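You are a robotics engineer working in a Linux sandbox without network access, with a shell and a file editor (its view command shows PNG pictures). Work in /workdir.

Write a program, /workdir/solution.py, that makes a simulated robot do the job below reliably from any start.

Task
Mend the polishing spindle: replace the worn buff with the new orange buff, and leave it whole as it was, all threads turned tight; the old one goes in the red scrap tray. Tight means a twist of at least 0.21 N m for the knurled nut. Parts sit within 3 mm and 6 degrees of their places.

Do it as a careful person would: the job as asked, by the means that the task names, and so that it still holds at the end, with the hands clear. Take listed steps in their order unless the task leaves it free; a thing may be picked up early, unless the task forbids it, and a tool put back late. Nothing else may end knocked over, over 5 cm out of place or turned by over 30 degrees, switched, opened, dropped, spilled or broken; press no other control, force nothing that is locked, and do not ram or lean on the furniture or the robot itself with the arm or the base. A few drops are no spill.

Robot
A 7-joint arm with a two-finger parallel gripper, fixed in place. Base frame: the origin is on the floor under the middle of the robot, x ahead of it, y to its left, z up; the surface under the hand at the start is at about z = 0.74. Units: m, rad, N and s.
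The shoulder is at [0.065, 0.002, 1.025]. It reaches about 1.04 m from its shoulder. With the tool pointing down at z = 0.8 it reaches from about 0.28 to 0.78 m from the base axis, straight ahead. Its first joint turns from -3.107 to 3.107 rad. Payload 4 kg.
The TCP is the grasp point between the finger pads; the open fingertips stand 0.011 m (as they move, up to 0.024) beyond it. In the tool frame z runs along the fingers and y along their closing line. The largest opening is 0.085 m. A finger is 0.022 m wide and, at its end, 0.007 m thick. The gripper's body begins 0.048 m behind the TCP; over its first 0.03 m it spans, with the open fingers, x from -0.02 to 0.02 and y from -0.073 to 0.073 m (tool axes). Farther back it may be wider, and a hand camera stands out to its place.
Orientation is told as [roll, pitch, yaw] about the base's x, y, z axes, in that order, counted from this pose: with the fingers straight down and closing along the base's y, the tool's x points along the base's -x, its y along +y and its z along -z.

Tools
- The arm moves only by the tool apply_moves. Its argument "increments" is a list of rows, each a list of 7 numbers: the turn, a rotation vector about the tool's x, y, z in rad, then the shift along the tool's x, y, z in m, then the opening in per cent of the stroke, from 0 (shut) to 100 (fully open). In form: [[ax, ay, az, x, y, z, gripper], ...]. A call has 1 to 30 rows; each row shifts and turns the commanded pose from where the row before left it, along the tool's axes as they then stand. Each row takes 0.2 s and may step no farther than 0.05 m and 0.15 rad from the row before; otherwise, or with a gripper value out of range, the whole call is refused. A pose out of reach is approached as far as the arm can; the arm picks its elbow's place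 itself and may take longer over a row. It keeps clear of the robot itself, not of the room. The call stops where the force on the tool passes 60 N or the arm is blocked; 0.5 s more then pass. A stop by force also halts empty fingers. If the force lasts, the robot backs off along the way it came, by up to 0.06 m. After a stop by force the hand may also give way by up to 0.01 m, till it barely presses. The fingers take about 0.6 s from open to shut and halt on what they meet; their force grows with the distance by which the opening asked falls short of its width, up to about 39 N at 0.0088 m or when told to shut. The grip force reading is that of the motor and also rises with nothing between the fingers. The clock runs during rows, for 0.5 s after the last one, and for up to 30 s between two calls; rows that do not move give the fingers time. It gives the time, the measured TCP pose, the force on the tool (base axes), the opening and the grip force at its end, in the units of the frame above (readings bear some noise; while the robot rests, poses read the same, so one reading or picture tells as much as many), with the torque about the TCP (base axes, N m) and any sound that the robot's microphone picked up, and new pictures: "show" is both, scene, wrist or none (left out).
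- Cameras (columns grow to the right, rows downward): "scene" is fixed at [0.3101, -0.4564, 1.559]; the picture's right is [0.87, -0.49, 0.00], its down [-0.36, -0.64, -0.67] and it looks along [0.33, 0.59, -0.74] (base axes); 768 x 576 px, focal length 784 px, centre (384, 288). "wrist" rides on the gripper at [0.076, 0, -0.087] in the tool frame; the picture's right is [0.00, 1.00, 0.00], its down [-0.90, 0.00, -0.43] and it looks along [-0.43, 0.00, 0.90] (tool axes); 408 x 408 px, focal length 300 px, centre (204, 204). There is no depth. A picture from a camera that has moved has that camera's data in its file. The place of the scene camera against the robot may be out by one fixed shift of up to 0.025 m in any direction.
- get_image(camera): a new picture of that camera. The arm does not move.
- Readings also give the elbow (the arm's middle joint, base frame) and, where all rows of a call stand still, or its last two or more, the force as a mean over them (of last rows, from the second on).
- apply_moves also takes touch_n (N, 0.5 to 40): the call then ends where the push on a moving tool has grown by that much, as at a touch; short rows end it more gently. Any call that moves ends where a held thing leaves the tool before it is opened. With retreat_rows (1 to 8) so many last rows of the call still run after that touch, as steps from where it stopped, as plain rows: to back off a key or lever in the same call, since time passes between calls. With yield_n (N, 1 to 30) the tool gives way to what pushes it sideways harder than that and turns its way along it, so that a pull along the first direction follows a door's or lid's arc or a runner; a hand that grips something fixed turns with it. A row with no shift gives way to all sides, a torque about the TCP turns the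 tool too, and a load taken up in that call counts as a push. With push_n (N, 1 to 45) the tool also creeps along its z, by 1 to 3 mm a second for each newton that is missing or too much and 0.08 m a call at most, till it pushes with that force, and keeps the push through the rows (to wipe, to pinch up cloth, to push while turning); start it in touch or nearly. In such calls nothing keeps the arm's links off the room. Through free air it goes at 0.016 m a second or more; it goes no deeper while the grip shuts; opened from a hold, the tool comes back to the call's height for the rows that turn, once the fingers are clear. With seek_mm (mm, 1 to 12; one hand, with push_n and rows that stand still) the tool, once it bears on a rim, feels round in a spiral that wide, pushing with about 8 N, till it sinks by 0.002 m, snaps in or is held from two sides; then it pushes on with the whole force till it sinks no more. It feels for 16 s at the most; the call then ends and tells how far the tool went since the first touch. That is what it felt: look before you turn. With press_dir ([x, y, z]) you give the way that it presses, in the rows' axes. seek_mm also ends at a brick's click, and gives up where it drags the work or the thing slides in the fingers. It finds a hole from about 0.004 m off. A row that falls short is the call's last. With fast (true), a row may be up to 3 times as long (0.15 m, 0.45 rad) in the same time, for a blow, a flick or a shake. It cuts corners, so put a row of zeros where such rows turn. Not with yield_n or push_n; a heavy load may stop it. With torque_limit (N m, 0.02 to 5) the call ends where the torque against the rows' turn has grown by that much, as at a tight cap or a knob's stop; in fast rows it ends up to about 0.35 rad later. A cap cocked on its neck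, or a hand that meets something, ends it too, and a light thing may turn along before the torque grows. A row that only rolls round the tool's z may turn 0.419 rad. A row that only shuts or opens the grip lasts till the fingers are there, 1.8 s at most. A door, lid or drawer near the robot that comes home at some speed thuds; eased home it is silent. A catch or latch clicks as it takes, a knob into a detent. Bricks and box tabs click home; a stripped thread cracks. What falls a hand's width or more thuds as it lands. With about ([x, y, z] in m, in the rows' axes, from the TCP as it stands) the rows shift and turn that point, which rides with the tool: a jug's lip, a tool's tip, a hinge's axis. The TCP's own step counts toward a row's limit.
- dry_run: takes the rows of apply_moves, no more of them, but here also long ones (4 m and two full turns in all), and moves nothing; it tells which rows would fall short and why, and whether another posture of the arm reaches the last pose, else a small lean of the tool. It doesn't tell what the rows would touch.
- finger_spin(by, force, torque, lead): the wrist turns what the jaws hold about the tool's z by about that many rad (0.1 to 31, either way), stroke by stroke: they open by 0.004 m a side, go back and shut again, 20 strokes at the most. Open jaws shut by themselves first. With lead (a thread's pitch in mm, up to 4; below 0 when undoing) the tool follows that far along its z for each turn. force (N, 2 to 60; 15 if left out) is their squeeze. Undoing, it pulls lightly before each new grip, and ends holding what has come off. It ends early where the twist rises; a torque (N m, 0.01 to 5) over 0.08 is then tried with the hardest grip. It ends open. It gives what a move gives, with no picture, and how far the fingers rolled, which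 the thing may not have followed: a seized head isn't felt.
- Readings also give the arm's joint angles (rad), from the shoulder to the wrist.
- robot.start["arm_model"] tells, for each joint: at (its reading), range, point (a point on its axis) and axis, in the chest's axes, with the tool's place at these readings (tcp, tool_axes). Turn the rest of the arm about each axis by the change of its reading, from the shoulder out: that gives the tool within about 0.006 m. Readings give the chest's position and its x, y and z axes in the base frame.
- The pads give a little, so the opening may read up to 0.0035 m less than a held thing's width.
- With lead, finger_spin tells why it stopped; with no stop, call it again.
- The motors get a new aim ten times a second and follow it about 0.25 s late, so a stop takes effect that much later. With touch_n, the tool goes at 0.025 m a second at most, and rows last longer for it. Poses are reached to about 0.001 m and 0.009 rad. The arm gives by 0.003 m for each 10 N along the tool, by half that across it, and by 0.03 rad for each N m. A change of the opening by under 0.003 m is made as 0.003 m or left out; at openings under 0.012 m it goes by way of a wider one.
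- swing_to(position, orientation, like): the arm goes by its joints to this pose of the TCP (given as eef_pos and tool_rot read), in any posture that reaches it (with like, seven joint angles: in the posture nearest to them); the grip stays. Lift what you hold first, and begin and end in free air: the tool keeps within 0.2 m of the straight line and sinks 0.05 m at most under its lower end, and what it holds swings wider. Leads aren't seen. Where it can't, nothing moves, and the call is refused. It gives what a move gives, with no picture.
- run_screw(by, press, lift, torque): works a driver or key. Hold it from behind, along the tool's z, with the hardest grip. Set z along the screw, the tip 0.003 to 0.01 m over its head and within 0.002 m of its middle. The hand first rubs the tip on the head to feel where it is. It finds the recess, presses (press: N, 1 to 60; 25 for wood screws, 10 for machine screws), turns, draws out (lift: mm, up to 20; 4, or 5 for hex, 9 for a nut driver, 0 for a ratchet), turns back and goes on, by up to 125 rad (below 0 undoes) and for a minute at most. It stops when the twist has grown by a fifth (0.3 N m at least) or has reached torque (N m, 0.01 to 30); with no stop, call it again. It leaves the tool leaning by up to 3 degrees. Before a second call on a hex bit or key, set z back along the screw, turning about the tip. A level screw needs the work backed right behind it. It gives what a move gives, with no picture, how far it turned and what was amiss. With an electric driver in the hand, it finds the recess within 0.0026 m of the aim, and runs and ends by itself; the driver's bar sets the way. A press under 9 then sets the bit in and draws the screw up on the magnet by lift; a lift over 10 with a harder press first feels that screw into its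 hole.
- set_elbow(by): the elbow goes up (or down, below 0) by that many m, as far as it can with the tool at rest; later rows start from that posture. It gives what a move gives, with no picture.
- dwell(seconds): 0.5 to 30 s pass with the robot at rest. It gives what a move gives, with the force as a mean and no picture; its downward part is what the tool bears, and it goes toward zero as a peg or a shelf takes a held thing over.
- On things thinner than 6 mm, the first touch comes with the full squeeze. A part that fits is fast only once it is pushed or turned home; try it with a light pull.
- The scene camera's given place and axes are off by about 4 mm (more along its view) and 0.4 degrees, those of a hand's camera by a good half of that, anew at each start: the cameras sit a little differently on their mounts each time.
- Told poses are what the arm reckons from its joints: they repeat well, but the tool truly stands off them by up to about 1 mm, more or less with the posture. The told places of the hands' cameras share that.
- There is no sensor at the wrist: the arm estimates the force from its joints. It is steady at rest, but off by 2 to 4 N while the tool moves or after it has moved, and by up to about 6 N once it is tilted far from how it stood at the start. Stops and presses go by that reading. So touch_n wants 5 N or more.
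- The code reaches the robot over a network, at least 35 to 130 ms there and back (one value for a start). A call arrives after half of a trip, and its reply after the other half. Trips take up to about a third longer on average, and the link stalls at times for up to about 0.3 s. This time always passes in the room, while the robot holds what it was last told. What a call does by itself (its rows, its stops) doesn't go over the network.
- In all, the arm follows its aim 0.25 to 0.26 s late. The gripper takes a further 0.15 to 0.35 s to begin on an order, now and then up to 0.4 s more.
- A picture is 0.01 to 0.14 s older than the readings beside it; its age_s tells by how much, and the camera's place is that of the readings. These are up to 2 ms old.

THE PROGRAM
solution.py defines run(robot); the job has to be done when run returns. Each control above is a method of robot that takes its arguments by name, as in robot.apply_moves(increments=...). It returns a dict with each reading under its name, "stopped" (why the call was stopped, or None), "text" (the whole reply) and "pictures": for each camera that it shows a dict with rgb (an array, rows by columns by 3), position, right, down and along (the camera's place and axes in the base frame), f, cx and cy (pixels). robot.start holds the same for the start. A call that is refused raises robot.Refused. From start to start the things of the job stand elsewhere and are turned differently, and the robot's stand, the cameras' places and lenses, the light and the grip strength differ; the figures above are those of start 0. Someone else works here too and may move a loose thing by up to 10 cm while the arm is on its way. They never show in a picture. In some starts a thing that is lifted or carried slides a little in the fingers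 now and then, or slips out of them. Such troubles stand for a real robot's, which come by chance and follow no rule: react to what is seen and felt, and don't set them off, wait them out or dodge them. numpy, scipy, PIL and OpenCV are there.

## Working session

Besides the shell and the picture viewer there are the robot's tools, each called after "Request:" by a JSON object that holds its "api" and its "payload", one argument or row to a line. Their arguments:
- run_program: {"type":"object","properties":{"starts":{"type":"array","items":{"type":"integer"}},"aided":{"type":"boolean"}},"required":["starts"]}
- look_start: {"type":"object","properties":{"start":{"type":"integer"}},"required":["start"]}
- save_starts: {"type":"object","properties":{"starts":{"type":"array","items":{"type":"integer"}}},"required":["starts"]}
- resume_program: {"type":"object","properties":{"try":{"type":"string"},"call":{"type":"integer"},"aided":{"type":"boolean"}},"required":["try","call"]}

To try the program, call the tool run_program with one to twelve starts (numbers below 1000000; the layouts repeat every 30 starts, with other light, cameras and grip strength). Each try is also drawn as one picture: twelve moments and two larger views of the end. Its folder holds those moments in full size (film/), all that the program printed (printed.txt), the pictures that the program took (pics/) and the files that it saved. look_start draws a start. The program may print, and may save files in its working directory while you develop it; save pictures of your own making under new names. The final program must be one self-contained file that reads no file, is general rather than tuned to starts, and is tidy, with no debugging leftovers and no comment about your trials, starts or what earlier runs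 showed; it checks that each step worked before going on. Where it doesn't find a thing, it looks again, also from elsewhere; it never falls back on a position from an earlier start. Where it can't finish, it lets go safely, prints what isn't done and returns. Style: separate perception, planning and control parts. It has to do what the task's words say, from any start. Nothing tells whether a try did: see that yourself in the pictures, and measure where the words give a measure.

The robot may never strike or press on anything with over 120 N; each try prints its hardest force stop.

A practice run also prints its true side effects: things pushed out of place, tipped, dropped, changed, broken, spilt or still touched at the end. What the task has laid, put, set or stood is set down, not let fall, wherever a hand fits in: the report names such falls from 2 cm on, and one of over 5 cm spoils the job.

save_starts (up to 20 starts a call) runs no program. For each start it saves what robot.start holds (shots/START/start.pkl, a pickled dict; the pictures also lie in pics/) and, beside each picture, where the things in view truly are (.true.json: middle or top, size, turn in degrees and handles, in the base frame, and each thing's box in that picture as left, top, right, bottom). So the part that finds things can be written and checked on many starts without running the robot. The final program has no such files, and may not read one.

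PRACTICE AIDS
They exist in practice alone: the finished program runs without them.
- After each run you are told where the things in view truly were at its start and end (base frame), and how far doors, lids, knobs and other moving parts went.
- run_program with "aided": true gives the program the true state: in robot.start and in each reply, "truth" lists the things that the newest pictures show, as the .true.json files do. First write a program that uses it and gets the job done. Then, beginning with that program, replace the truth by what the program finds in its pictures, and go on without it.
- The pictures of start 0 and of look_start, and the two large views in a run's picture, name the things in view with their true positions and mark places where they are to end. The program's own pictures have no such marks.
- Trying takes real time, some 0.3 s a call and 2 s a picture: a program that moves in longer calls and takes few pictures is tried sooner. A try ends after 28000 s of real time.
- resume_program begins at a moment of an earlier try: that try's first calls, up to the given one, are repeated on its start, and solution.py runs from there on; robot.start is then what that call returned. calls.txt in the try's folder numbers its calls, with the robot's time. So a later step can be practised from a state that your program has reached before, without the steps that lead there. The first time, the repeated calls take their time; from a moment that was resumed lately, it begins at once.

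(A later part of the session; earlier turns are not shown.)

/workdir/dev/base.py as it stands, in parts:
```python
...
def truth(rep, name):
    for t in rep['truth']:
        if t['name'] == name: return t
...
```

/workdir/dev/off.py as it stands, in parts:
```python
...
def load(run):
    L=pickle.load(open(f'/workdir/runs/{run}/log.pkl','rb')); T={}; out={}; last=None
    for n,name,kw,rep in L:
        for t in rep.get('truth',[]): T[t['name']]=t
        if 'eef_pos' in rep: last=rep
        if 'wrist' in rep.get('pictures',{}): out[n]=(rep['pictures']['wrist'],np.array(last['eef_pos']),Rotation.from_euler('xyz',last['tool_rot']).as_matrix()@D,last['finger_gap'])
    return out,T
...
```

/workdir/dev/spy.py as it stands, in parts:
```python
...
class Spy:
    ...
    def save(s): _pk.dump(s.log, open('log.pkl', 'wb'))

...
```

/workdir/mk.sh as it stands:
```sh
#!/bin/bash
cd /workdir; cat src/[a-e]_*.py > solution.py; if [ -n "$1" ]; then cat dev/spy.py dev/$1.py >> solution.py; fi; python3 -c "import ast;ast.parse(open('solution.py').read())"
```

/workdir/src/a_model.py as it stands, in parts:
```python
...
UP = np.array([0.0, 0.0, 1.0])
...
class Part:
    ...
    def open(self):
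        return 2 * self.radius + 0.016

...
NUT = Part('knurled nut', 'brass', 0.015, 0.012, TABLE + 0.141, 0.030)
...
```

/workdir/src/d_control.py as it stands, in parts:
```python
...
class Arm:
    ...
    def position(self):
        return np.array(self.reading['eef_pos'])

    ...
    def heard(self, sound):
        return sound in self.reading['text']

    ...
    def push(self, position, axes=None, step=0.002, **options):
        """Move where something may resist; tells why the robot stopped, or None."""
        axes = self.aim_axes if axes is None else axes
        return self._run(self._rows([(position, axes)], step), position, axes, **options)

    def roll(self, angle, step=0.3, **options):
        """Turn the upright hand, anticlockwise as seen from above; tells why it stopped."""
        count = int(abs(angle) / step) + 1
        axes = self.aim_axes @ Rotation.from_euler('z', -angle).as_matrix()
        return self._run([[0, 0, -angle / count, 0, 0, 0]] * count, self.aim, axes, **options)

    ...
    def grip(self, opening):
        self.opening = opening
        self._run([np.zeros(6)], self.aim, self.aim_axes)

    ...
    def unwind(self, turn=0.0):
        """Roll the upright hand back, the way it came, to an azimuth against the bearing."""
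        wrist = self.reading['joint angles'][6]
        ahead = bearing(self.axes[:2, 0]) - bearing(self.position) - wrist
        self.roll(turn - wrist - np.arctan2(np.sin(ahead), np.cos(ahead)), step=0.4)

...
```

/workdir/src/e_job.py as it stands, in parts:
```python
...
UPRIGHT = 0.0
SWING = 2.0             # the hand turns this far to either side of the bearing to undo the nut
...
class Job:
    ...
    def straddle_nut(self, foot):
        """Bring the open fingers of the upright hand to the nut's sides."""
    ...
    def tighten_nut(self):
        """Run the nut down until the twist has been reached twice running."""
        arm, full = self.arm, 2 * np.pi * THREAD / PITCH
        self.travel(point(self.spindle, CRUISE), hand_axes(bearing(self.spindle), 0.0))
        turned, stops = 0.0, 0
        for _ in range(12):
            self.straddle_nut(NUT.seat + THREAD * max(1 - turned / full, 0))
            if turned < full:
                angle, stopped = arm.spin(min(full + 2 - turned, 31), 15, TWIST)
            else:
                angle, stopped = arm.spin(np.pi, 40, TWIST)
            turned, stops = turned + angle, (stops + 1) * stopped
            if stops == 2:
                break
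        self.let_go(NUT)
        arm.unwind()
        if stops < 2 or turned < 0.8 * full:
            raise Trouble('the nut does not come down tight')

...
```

Request:
{"api": "resume_program", "payload": {
  "try": "034_start21",
  "call": 37,
  "aided": true
}}

```text
start 21: the program ran to its end; ended at 128 s after 49 calls; force stops 0; side effects: none; picture: runs/037_start21/film.png
truly, at the start (base frame, m): new orange buff middle [0.616, -0.179, 0.748], turned -46.0 degrees; yellow buff middle [0.545, -0.04, 0.83], turned -90.0 degrees; white buff middle [0.545, -0.04, 0.86], turned -90.0 degrees; steel flange middle [0.545, -0.04, 0.874], turned -90.0 degrees; knurled nut middle [0.545, -0.04, 0.887], turned -90.0 degrees; red tip cap middle [0.545, -0.04, 0.905], turned -90.0 degrees; worn buff middle [0.545, -0.04, 0.8], turned -90.0 degrees; red scrap tray top [0.605, 0.18, 0.744], turned -90.0 degrees; red tape gun middle [0.519, -0.566, 0.769], turned 10.0 degrees
truly, at the end (base frame, m): new orange buff middle [0.616, -0.179, 0.748], turned -46.0 degrees; yellow buff middle [0.545, -0.04, 0.83], turned -91.0 degrees; white buff middle [0.545, -0.04, 0.86], turned -94.0 degrees; steel flange middle [0.545, -0.04, 0.874], turned -95.0 degrees; knurled nut middle [0.545, -0.04, 0.887], turned -166.0 degrees; red tip cap middle [0.446, 0.086, 0.749], turned -75.0 degrees; worn buff middle [0.545, -0.04, 0.8], turned -90.0 degrees; red scrap tray top [0.605, 0.18, 0.744], turned -90.0 degrees; scrap tray middle [0.605, 0.18, 0.754], turned -90.0 degrees; leaflet middle [0.866, -0.088, 0.873], turned -89.0 degrees
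regrip 0.0 270.0 Tz -0.03
  ask 20 L 0.1 nut 270.0 -> 271.0 hand 1 Tz -0.03 -> 0.03 gap 0.0301 STOP 
  ask 20 L 0.15 nut 271.0 -> 291.0 hand 20 Tz 0.03 -> 0.1 gap 0.0301  
  ask 60 L None nut 291.0 -> 351.0 hand 60 Tz 0.1 -> 0.15 gap 0.0301  
regrip 1.0 351.0 Tz 0.08
  ask -10 L None nut 351.0 -> 341.0 hand -10 Tz 0.08 -> 0.12 gap 0.0301  
  ask -10 L None nut 341.0 -> 331.0 hand -10 Tz 0.12 -> 0.18 gap 0.0301  
  ask -10 L None nut 331.0 -> 321.0 hand -10 Tz 0.18 -> 0.19 gap 0.0301  
  ask -10 L None nut 321.0 -> 311.0 hand -10 Tz 0.19 -> 0.15 gap 0.0301  
  ask -10 L None nut 311.0 -> 301.0 hand -10 Tz 0.15 -> 0.11 gap 0.0301  
  ask -10 L None nut 301.0 -> 291.0 hand -10 Tz 0.11 -> 0.06 gap 0.0301  
  ask -10 L None nut 291.0 -> 281.0 hand -10 Tz 0.06 -> 0.04 gap 0.0301  
  ask -10 L None nut 281.0 -> 271.0 hand -10 Tz 0.04 -> 0.17 gap 0.0301  
  ask -10 L None nut 271.0 -> 261.0 hand -10 Tz 0.17 -> 0.22 gap 0.0301  
  ask -10 L None nut 261.0 -> 258.0 hand -10 Tz 0.22 -> 0.38 gap 0.0301  
  ask -10 L None nut 258.0 -> 258.0 hand -10 Tz 0.38 -> 0.37 gap 0.0287  
  ask -10 L None nut 258.0 -> 251.0 hand -10 Tz 0.37 -> 0.24 gap 0.029  
  ask -10 L None nut 251.0 -> 241.0 hand -10 Tz 0.24 -> 0.17 gap 0.029  
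  ask -10 L None nut 241.0 -> 231.0 hand -10 Tz 0.17 -> -0.06 gap 0.029  
regrip 1.0 231.0 Tz 0.08
  ask -10 L None nut 231.0 -> 221.0 hand -10 Tz 0.08 -> 0.13 gap 0.0301  
  ask -10 L None nut 221.0 -> 211.0 hand -10 Tz 0.13 -> 0.17 gap 0.0301  
  ask -10 L None nut 211.0 -> 202.0 hand -10 Tz 0.17 -> 0.37 gap 0.0301  
  ask -10 L None nut 202.0 -> 197.0 hand -10 Tz 0.37 -> -0.02 gap 0.0301  
  ask -10 L None nut 197.0 -> 196.0 hand -10 Tz -0.02 -> 0.31 gap 0.029  
  ask -10 L None nut 196.0 -> 192.0 hand -9 Tz 0.31 -> 0.65 gap 0.029  
regrip -1.0 192.0 Tz 0.14
  ask 10 L None nut 192.0 -> 193.0 hand 9 Tz 0.14 -> -0.14 gap 0.0297  
  ask 10 L None nut 193.0 -> 193.0 hand 10 Tz -0.14 -> 0.05 gap 0.0297  
  ask 10 L None nut 193.0 -> 193.0 hand 10 Tz 0.05 -> -0.07 gap 0.0287  
  ask 10 L None nut 193.0 -> 193.0 hand 10 Tz -0.07 -> -0.35 gap 0.0297  
  ask 10 L None nut 193.0 -> 193.0 hand 10 Tz -0.35 -> -0.21 gap 0.0301  
  ask 10 L None nut 193.0 -> 193.0 hand 10 Tz -0.21 -> -0.21 gap 0.0287  
  ask 10 L None nut 193.0 -> 194.0 hand 10 Tz -0.21 -> -0.24 gap 0.0297  
  ask 10 L None nut 194.0 -> 194.0 hand 10 Tz -0.24 -> 0.04 gap 0.0301
```

```bash
cd /workdir && cat > dev/t7.py <<'E'
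def run(robot):
    spy = Spy(robot); j = Job(spy); arm = j.arm
    j.spindle = np.array([0.5448, -0.04]); j.axis = {UPRIGHT: j.spindle}
    def yaw(n='knurled nut'): return spy.truth[n]['yaw'] % 360
    arm.opening = NUT.open
    def regrip(turn):
        arm.grip(NUT.open); arm.unwind(turn); j.straddle_nut(NUT.seat); arm.grip(0)
        print('regrip', turn, yaw(), 'Tz', arm.reading['torque'][2])
    def go(deg, n):
        out = []
        for k in range(n):
            arm.roll(np.radians(deg), step=0.05)
            out.append('%.0f:%.2f%s' % (yaw(), arm.reading['torque'][2], 'CRACK' * arm.heard('crack')))
        print('  ', deg, ' '.join(out), '| flange', yaw('steel flange'), spy.truth['steel flange']['centre'], spy.truth['steel flange']['tilt'])
    regrip(1.0); go(-5, 12)
    regrip(-1.0); go(8, 12)
    regrip(1.0); go(-8, 16)
    regrip(1.0); go(-8, 12)
    regrip(1.0); go(-8, 12)
    regrip(1.0); go(-8, 12)
    arm.grip(NUT.open)
    spy.save()
E
./mk.sh t7
```

```text
(no output)
```

Request:
{"api": "resume_program", "payload": {
  "try": "034_start21",
  "call": 37,
  "aided": true
}}

```text
start 21: the program ran to its end; ended at 185 s after 103 calls; force stops 0; side effects: none; picture: runs/038_start21/film.png
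truly, at the start (base frame, m): new orange buff middle [0.616, -0.179, 0.748], turned -46.0 degrees; yellow buff middle [0.545, -0.04, 0.83], turned -90.0 degrees; white buff middle [0.545, -0.04, 0.86], turned -90.0 degrees; steel flange middle [0.545, -0.04, 0.874], turned -90.0 degrees; knurled nut middle [0.545, -0.04, 0.887], turned -90.0 degrees; red tip cap middle [0.545, -0.04, 0.905], turned -90.0 degrees; worn buff middle [0.545, -0.04, 0.8], turned -90.0 degrees; red scrap tray top [0.605, 0.18, 0.744], turned -90.0 degrees; red tape gun middle [0.519, -0.566, 0.769], turned 10.0 degrees
truly, at the end (base frame, m): new orange buff middle [0.616, -0.179, 0.748], turned -46.0 degrees; yellow buff middle [0.545, -0.04, 0.83], turned -90.0 degrees; white buff middle [0.545, -0.04, 0.86], turned -90.0 degrees; steel flange middle [0.545, -0.04, 0.874], turned -90.0 degrees; knurled nut middle [0.545, -0.04, 0.887], turned 177.0 degrees; red tip cap middle [0.446, 0.086, 0.749], turned -75.0 degrees; worn buff middle [0.545, -0.04, 0.8], turned -90.0 degrees; red scrap tray top [0.605, 0.18, 0.744], turned -90.0 degrees; scrap tray middle [0.605, 0.18, 0.754], turned -90.0 degrees; leaflet middle [0.866, -0.088, 0.873], turned -89.0 degrees
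regrip 1.0 270.0 Tz 0.06
   -5 265:0.00 260:0.12 255:0.09 250:0.24 246:0.22 240:0.20 236:0.24 232:0.15 228:0.21 226:0.21 222:0.26 218:0.22 | flange 270.0 [0.545, -0.04, 0.874] 0
regrip -1.0 218.0 Tz 0.16
   8 222:-0.27 222:-0.11 222:0.00 222:-0.29 222:-0.19 222:-0.04 222:0.20 222:-0.42 222:-0.22 222:-0.13 223:-0.12 223:-0.52 | flange 270.0 [0.545, -0.04, 0.874] 0
regrip 1.0 223.0 Tz 0.32
   -8 215:0.17 207:0.06 202:0.71 198:0.09 198:0.34 198:0.03 193:0.16 189:0.79 189:0.40 189:0.26 189:0.37 189:0.67 189:0.45 189:0.31 189:0.49 189:0.48 | flange 270.0 [0.545, -0.04, 0.874] 0
regrip 1.0 189.0 Tz 0.17
   -8 182:0.51 177:0.67 177:0.42 177:0.34 177:0.33 177:0.64 177:0.46 177:0.31 177:0.38 177:0.38 177:0.32 177:0.09 | flange 270.0 [0.545, -0.04, 0.874] 0
regrip 1.0 177.0 Tz 0.19
   -8 177:0.24 177:0.68 177:0.42 177:0.28 177:0.30 177:0.51 177:0.33 177:0.22 177:0.34 177:0.44 177:0.49 177:0.21 | flange 270.0 [0.545, -0.04, 0.874] 0
regrip 1.0 177.0 Tz -0.03
   -8 177:0.14 177:0.69 177:0.44 177:0.42 177:0.32 177:0.67 177:0.41 177:0.25 177:0.44 177:0.67 177:0.55 177:0.19 | flange 270.0 [0.545, -0.04, 0.874] 0
```

```bash
cd /workdir && cat > dev/t7.py <<'E'
def run(robot):
    spy = Spy(robot); j = Job(spy); arm = j.arm
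    j.spindle = np.array([0.5448, -0.04]); j.axis = {UPRIGHT: j.spindle}
    def yaw(n='knurled nut'): return spy.truth[n]['yaw'] % 360
    arm.opening = NUT.open
    def regrip(turn):
        for k in range(4):
            arm.grip(NUT.open); arm.unwind(turn + 0.13 * k); j.straddle_nut(NUT.seat); arm.grip(0)
            if arm.gap < 0.0292: break
        print('regrip', turn, k, yaw(), 'Tz', arm.reading['torque'][2], arm.gap)
    def go(deg, L=None, step=0.07):
        a0 = arm.reading['tool_rot'][2]; y1 = yaw(); T0 = arm.reading['torque'][2]
        s = arm.roll(np.radians(deg), step=step, **({'torque_limit': L} if L else {}))
        rolled = np.degrees((arm.reading['tool_rot'][2] - a0 + np.pi) % (2 * np.pi) - np.pi)
        print('  ask %.0f' % deg, 'L', L, 'nut', y1, '->', yaw(), 'hand %.0f' % rolled, 'Tz', T0, '->', arm.reading['torque'][2], 'gap', arm.gap, 'STOP' * bool(s), 'crack' * arm.heard('crack'))
        return rolled
    regrip(-1.5); go(170, step=0.3)
    for L in (0.06, 0.09, 0.12):
        r = go(-80, L); go(-r, step=0.3)
    regrip(1.0); go(-140, step=0.3)
    regrip(1.0)
    for L in (0.09, 0.12, 0.15, 0.2, 0.25, 0.3, 0.35, 0.4, 0.5):
        r = go(-118, L); go(-r, step=0.2)
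        if not 290 < yaw() < 330: break
    arm.grip(NUT.open)
    spy.save()
E
./mk.sh t7
```

```text
(no output)
```

Request:
{"api": "resume_program", "payload": {
  "try": "034_start21",
  "call": 37,
  "aided": true
}}

```text
start 21: the program ran to its end; ended at 137 s after 54 calls; force stops 0; side effects: none; picture: runs/039_start21/film.png
truly, at the start (base frame, m): new orange buff middle [0.616, -0.179, 0.748], turned -46.0 degrees; yellow buff middle [0.545, -0.04, 0.83], turned -90.0 degrees; white buff middle [0.545, -0.04, 0.86], turned -90.0 degrees; steel flange middle [0.545, -0.04, 0.874], turned -90.0 degrees; knurled nut middle [0.545, -0.04, 0.887], turned -90.0 degrees; red tip cap middle [0.545, -0.04, 0.905], turned -90.0 degrees; worn buff middle [0.545, -0.04, 0.8], turned -90.0 degrees; red scrap tray top [0.605, 0.18, 0.744], turned -90.0 degrees; red tape gun middle [0.519, -0.566, 0.769], turned 10.0 degrees
truly, at the end (base frame, m): new orange buff middle [0.616, -0.179, 0.748], turned -46.0 degrees; yellow buff middle [0.545, -0.04, 0.83], turned -90.0 degrees; white buff middle [0.545, -0.04, 0.86], turned -90.0 degrees; steel flange middle [0.545, -0.04, 0.874], turned -90.0 degrees; knurled nut middle [0.545, -0.04, 0.887], turned -166.0 degrees; red tip cap middle [0.446, 0.086, 0.749], turned -75.0 degrees; worn buff middle [0.545, -0.04, 0.8], turned -90.0 degrees; red scrap tray top [0.605, 0.18, 0.744], turned -90.0 degrees; scrap tray middle [0.605, 0.18, 0.754], turned -90.0 degrees; leaflet middle [0.866, -0.088, 0.873], turned -89.0 degrees
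regrip -1.5 2 270.0 Tz 0.18 0.0287
  ask 170 L None nut 270.0 -> 80.0 hand 170 Tz 0.18 -> 0.06 gap 0.0287  
  ask -80 L 0.06 nut 80.0 -> 75.0 hand -6 Tz 0.06 -> 0.09 gap 0.0287 STOP 
  ask 6 L None nut 75.0 -> 80.0 hand 5 Tz 0.09 -> 0.2 gap 0.0287  
  ask -80 L 0.09 nut 80.0 -> 0.0 hand -80 Tz 0.2 -> 0.1 gap 0.0287  
  ask 80 L None nut 0.0 -> 80.0 hand 80 Tz 0.1 -> 0.04 gap 0.0287  
  ask -80 L 0.12 nut 80.0 -> 36.0 hand -44 Tz 0.04 -> 0.17 gap 0.0287 STOP 
  ask 44 L None nut 36.0 -> 80.0 hand 44 Tz 0.17 -> 0.23 gap 0.0287  
regrip 1.0 1 79.0 Tz 0.04 0.029
  ask -140 L None nut 79.0 -> 298.0 hand -140 Tz 0.04 -> 0.05 gap 0.029  
regrip 1.0 3 298.0 Tz 0.1 0.029
  ask -118 L 0.09 nut 298.0 -> 294.0 hand -4 Tz 0.1 -> 0.1 gap 0.029 STOP 
  ask 4 L None nut 294.0 -> 298.0 hand 4 Tz 0.1 -> 0.02 gap 0.029  
  ask -118 L 0.12 nut 298.0 -> 293.0 hand -6 Tz 0.02 -> 0.05 gap 0.029 STOP 
  ask 6 L None nut 293.0 -> 298.0 hand 6 Tz 0.05 -> 0.04 gap 0.029  
  ask -118 L 0.15 nut 298.0 -> 277.0 hand -22 Tz 0.04 -> 0.15 gap 0.029 STOP 
  ask 22 L None nut 277.0 -> 299.0 hand 22 Tz 0.15 -> 0.13 gap 0.029  
  ask -118 L 0.2 nut 299.0 -> 193.0 hand -106 Tz 0.13 -> -0.24 gap 0.029 STOP 
  ask 106 L None nut 193.0 -> 194.0 hand 106 Tz -0.24 -> -0.11 gap 0.0301
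```

```bash
cd /workdir && cat > dev/t7.py <<'E'
def run(robot):
    spy = Spy(robot); j = Job(spy); arm = j.arm
    j.spindle = np.array([0.5448, -0.04]); j.axis = {UPRIGHT: j.spindle}
    def yaw(n='knurled nut'): return spy.truth[n]['yaw'] % 360
    def z(): return spy.truth['knurled nut']['centre'][2]
    arm.opening = NUT.open
    total = 0
    for stroke in range(6):
        arm.grip(NUT.open); arm.unwind(-SWING); j.straddle_nut(z() - 0.006); arm.grip(0)
        y0 = yaw(); arm.push(arm.aim + 0.0045 * UP); z0 = arm.position[2]
        if z() < 0.8945:
            arm.roll(2 * SWING); total += (yaw() - y0) % 360; print('stroke', y0, yaw(), z(), total); continue
        out = []
        for k in range(23):
            arm.roll(np.radians(10), step=0.1); out.append('%.0f:%.3f' % (yaw(), z()))
            if z() > 0.8975: break
        total += (yaw() - y0) % 360; print(y0, ' '.join(out), total)
        if z() > 0.8975: break
    arm.grip(NUT.open)
E
./mk.sh t7; python3 - <<'E'
import pickle,glob
for d in sorted(glob.glob('/workdir/runs/029_*')+glob.glob('/workdir/runs/034_*')+glob.glob('/workdir/runs/028_*')):
    L=pickle.load(open(d+'/log.pkl','rb')); y=None; out=[]
    for n,name,kw,rep in L:
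        t=[t for t in rep.get('truth') or [] if t['name']=='knurled nut']
        if name=='finger_spin' and t:
            if not out: y0=y
            out.append(t[0]['yaw'])
        if t: y=t[0]['yaw']
    if out: print(d.split('/')[-1],y0,[(y0-v)%360 for v in out[2:]][:5])
E
```

```text
028_start11 -146.0 [77.0, 77.0]
028_start14 -138.0 [72.0, 76.0]
028_start15 -139.0 [77.0, 77.0]
028_start16 -148.0 [73.0, 74.0, 82.0, 85.0]
028_start18 -146.0 [72.0, 73.0]
028_start5 -142.0 [74.0, 79.0]
029_start10 -138.0 [72.0, 73.0]
029_start13 -142.0 [73.0, 74.0]
029_start17 -139.0 [72.0, 73.0]
029_start19 -135.0 [72.0, 75.0]
029_start20 -145.0 [75.0, 76.0]
029_start22 -145.0 [73.0, 75.0]
029_start23 -155.0 [74.0, 75.0]
029_start24 -142.0 [75.0, 79.0]
034_start12 -137.0 [73.0, 76.0]
034_start21 -147.0 [75.0, 75.0, 76.0, 76.0, 76.0]
034_start25 -143.0 [72.0, 72.0]
034_start26 -140.0 [73.0, 74.0]
034_start27 -143.0 [74.0, 75.0]
034_start28 -134.0 [77.0, 78.0]
034_start29 -147.0 [73.0, 77.0, 77.0, 78.0, 78.0]
```

Request:
{"api": "resume_program", "payload": {
  "try": "034_start21",
  "call": 88,
  "aided": true
}}

```text
start 21: the program ran to its end; ended at 193 s after 19 calls; force stops 0; side effects: none; picture: runs/040_start21/film.png
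truly, at the start (base frame, m): new orange buff middle [0.616, -0.179, 0.748], turned -46.0 degrees; yellow buff middle [0.545, -0.04, 0.83], turned -90.0 degrees; white buff middle [0.545, -0.04, 0.86], turned -90.0 degrees; steel flange middle [0.545, -0.04, 0.874], turned -90.0 degrees; knurled nut middle [0.545, -0.04, 0.887], turned -90.0 degrees; red tip cap middle [0.545, -0.04, 0.905], turned -90.0 degrees; worn buff middle [0.545, -0.04, 0.8], turned -90.0 degrees; red scrap tray top [0.605, 0.18, 0.744], turned -90.0 degrees; red tape gun middle [0.519, -0.566, 0.769], turned 10.0 degrees
truly, at the end (base frame, m): new orange buff middle [0.616, -0.179, 0.748], turned -46.0 degrees; yellow buff middle [0.545, -0.04, 0.83], turned -90.0 degrees; white buff middle [0.545, -0.04, 0.86], turned -90.0 degrees; steel flange middle [0.545, -0.04, 0.874], turned -90.0 degrees; knurled nut middle [0.545, -0.04, 0.896], turned -84.0 degrees; red tip cap middle [0.446, 0.086, 0.749], turned -75.0 degrees; worn buff middle [0.545, -0.04, 0.8], turned -90.0 degrees; red scrap tray top [0.605, 0.18, 0.744], turned -90.0 degrees; scrap tray middle [0.605, 0.18, 0.754], turned -90.0 degrees; leaflet middle [0.866, -0.088, 0.873], turned -89.0 degrees
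172.0 181:0.895 191:0.895 201:0.896 209:0.896 219:0.896 228:0.896 238:0.896 248:0.896 258:0.896 268:0.896 278:0.899 106.0
```

Request:
{"api": "resume_program", "payload": {
  "try": "034_start21",
  "call": 505,
  "aided": true
}}

```text
start 21: the program ran to its end; ended at 895 s after 55 calls; force stops 0; side effects: none; picture: runs/041_start21/film.png
truly, at the start (base frame, m): new orange buff middle [0.616, -0.179, 0.748], turned -46.0 degrees; yellow buff middle [0.545, -0.04, 0.83], turned -90.0 degrees; white buff middle [0.545, -0.04, 0.86], turned -90.0 degrees; steel flange middle [0.545, -0.04, 0.874], turned -90.0 degrees; knurled nut middle [0.545, -0.04, 0.887], turned -90.0 degrees; red tip cap middle [0.545, -0.04, 0.905], turned -90.0 degrees; worn buff middle [0.545, -0.04, 0.8], turned -90.0 degrees; red scrap tray top [0.605, 0.18, 0.744], turned -90.0 degrees; red tape gun middle [0.519, -0.566, 0.769], turned 10.0 degrees
truly, at the end (base frame, m): new orange buff middle [0.545, -0.04, 0.8], turned -8.0 degrees; yellow buff middle [0.545, -0.04, 0.83], turned -86.0 degrees; white buff middle [0.545, -0.04, 0.859], turned -88.0 degrees; steel flange middle [0.545, -0.04, 0.874], turned -90.0 degrees; knurled nut middle [0.545, -0.04, 0.896], turned -144.0 degrees; red tip cap middle [0.446, 0.086, 0.749], turned -75.0 degrees; worn buff middle [0.607, 0.182, 0.752], turned -67.0 degrees; red scrap tray top [0.605, 0.18, 0.744], turned -90.0 degrees; scrap tray middle [0.605, 0.18, 0.754], turned -90.0 degrees; leaflet middle [0.866, -0.088, 0.873], turned -89.0 degrees
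stroke 9.0 239.0 0.893 230.0
stroke 239.0 108.0 0.894 459.0
stroke 108.0 336.0 0.895 687.0
337.0 347:0.895 356:0.895 7:0.895 17:0.895 27:0.895 37:0.895 47:0.895 57:0.895 67:0.895 77:0.895 87:0.895 97:0.895 107:0.895 117:0.895 127:0.895 137:0.896 147:0.896 157:0.896 167:0.896 177:0.896 187:0.896 197:0.896 207:0.896 917.0
207.0 217:0.901 927.0
```

```bash
cd /workdir && python3 - <<'E'
p='src/e_job.py'; s=open(p).read()
s=s.replace('''"""Run the nut down until the twist has been reached twice running."""''','''"""Run the nut down the whole thread, until the twist has been reached twice."""''')
s=s.replace('''            turned, stops = turned + angle, (stops + 1) * stopped
''','''            turned += angle
            stops += stopped and turned > 0.95 * full
''')
s=s.replace('''        if stops < 2 or turned < 0.8 * full:
''','''        if not stops:
''')
open(p,'w').write(s)
E
grep -n '^>>\|^<<\|heard\|LEFT' runs/034_start28/trace.txt | grep -v 'feel_rod\|let_go\|place_in_hand\|set_down\|take_posture' | cut -c1-190 | sed -n 12,150p
```

```text
109:>> park knurled nut
117:>> take_off steel flange
118:>> grip_on_rod steel flange 0.868
125:<< grip_on_rod True
126:>> lift_off_rod steel flange
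127:#111 t211 apply n4 {'touch_n': 20} p[0.5918, 0.1172, 0.9119] F[4.2, 1.4, -1.7] Tz-0.36 g9.6/37.6 stopped in row 4: LEFT | steel [0.595, 0.11, 0.874] t0
132:>> recover steel flange
137:<< recover False
138:>> grip_on_rod steel flange 0.868
145:<< grip_on_rod True
146:>> lift_off_rod steel flange
152:>> park steel flange
160:>> take_off white buff
161:>> grip_on_rod white buff 0.852
176:<< grip_on_rod True
177:>> lift_off_rod white buff
185:>> park white buff
187:#154 t270 apply n10  p[0.4533, 0.2288, 0.964] F[1.9, 0.1, 0.2] Tz-0.09 g47.6/0.1 heard: thud | stopped in row 8: LEFT | white [0.466, 0.246, 0.758] t24
188:>> recover white buff
193:<< recover False
194:>> grip_on_rod white buff 0.852
225:<< grip_on_rod False
226:>> map_bench
233:>> take_off upper spacer
234:>> grip_on_rod upper spacer 0.838
241:<< grip_on_rod True
242:>> lift_off_rod upper spacer
250:>> park upper spacer
258:>> take_off yellow buff
259:>> grip_on_rod yellow buff 0.822
274:<< grip_on_rod True
275:>> lift_off_rod yellow buff
285:>> park yellow buff
293:>> take_off lower spacer
294:>> grip_on_rod lower spacer 0.808
302:<< grip_on_rod True
303:>> lift_off_rod lower spacer
314:>> park lower spacer
325:>> take_off worn buff
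326:>> grip_on_rod worn buff 0.792
341:<< grip_on_rod True
342:>> lift_off_rod worn buff
344:#279 t454 apply n4 {'touch_n': 20} p[0.5929, 0.1155, 0.832] F[1.0, -1.3, -1.3] Tz-0.12 g48.0/3.3 stopped in row 4: LEFT | worn b[0.595, 0.11, 0.818] t1
355:>> scrap
356:>> find_tray
357:>> tray_views
358:<< tray_views <generator object Job.tray_views at 0x7f809cf91e40>
367:>> see_to_scrap
368:>> find_tray
369:>> tray_views
370:<< tray_views <generator object Job.tray_views at 0x7f809cf91e40>
372:>> put_on new buff
373:>> take_from_bench new buff
374:>> locate new buff
383:<< locate (array([ 0.6371, -0.0741]), None)
384:>> pick new buff [ 0.6371 -0.0741] 
391:<< pick True
392:>> thread_on new buff 0.792
420:>> put_on lower spacer
421:>> take_from_bench lower spacer
422:>> locate lower spacer
431:<< locate (array([0.4043, 0.0625]), None)
432:>> pick lower spacer [0.4043 0.0625] 
438:<< pick True
439:>> thread_on lower spacer 0.808
494:>> put_on yellow buff
495:>> take_from_bench yellow buff
496:>> locate yellow buff
504:<< locate (array([0.5038, 0.4147]), None)
505:>> pick yellow buff [0.5038 0.4147] 
515:<< pick True
516:>> thread_on yellow buff 0.822
522:>> recover yellow buff
527:<< recover False
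528:>> grip_on_rod yellow buff 0.822
559:<< grip_on_rod False
560:>> take_from_bench yellow buff
561:>> locate yellow buff
562:>> map_bench (0.5, 1.16, 0.55)
576:<< locate (array([0.5437, 0.4205]), None)
577:>> pick yellow buff [0.5437 0.4205] 
581:#455 t671 apply n1  p[0.5391, 0.4227, 0.7639] F[0.3, 0.4, -0.1] Tz0.04 g48.8/1.8 stopped in row 1: LEFT | yellow[0.544, 0.418, 0.748] t0
587:<< pick True
588:>> thread_on yellow buff 0.822
599:#469 t687 apply n2 {'touch_n': 7} p[0.5931, 0.1155, 0.9136] F[0.2, -2.0, 1.5] Tz-0.19 g47.6/1.1 stopped in row 2: LEFT | yellow[0.595, 0.11, 0.898] t3
612:>> put_on upper spacer
613:>> take_from_bench upper spacer
614:>> locate upper spacer
622:<< locate (array([0.4612, 0.1103]), None)
623:>> pick upper spacer [0.4612 0.1103] 
629:<< pick True
630:>> thread_on upper spacer 0.838
650:>> put_on white buff
651:>> take_from_bench white buff
652:>> locate white buff
653:>> map_bench (0.5, 1.16, 0.55)
667:<< locate (array([0.4684, 0.2472]), None)
668:>> pick white buff [0.4684 0.2472] 
675:<< pick True
676:>> thread_on white buff 0.852
693:#536 t767 apply n4 {'touch_n': 9} p[0.5928, 0.1158, 0.9049] F[2.1, -1.2, 0.4] Tz0.08 g48.0/3.6 stopped in row 3: LEFT | white [0.594, 0.111, 0.904] t16
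700:>> put_on steel flange
701:>> take_from_bench steel flange
702:>> locate steel flange
710:<< locate (array([0.5016, 0.3105]), None)
711:>> pick steel flange [0.5016 0.3105] 
717:<< pick True
718:>> thread_on steel flange 0.868
738:>> put_on knurled nut
739:>> take_from_bench knurled nut
740:>> locate knurled nut
748:>> map_bench (0.5, 1.16, 0.55)
794:>> map_bench (0.6, 1.08, 0.6)
816:>> map_bench (0.42, 1.1, 0.3)
830:<< locate (array([0.4451, 0.1819]), None)
831:>> pick knurled nut [0.4451 0.1819] 
837:<< pick True
838:>> thread_on knurled nut 0.89
856:>> tighten_nut
870:>> put_on tip cap
871:>> take_from_bench tip cap
872:>> locate tip cap
880:<< locate (array([0.4942, 0.24  ]), None)
881:>> pick tip cap [0.4942 0.24  ] 
887:<< pick True
888:>> thread_on tip cap 0.895
901:#696 t1186 apply n1 {'touch_n': 7} p[0.5913, 0.1178, 0.9234] F[-1.6, 0.4, 10.4] Tz-0.10 g20.0/38.0 heard: snap | red ti[0.595, 0.11, 0.905] t0
905:>> press_cap_home
911:>> see_to_scrap
912:>> find_tray
913:>> tray_views
914:<< tray_views <generator object Job.tray_views at 0x7f809cf91e40>
916:>> clear_hands
```

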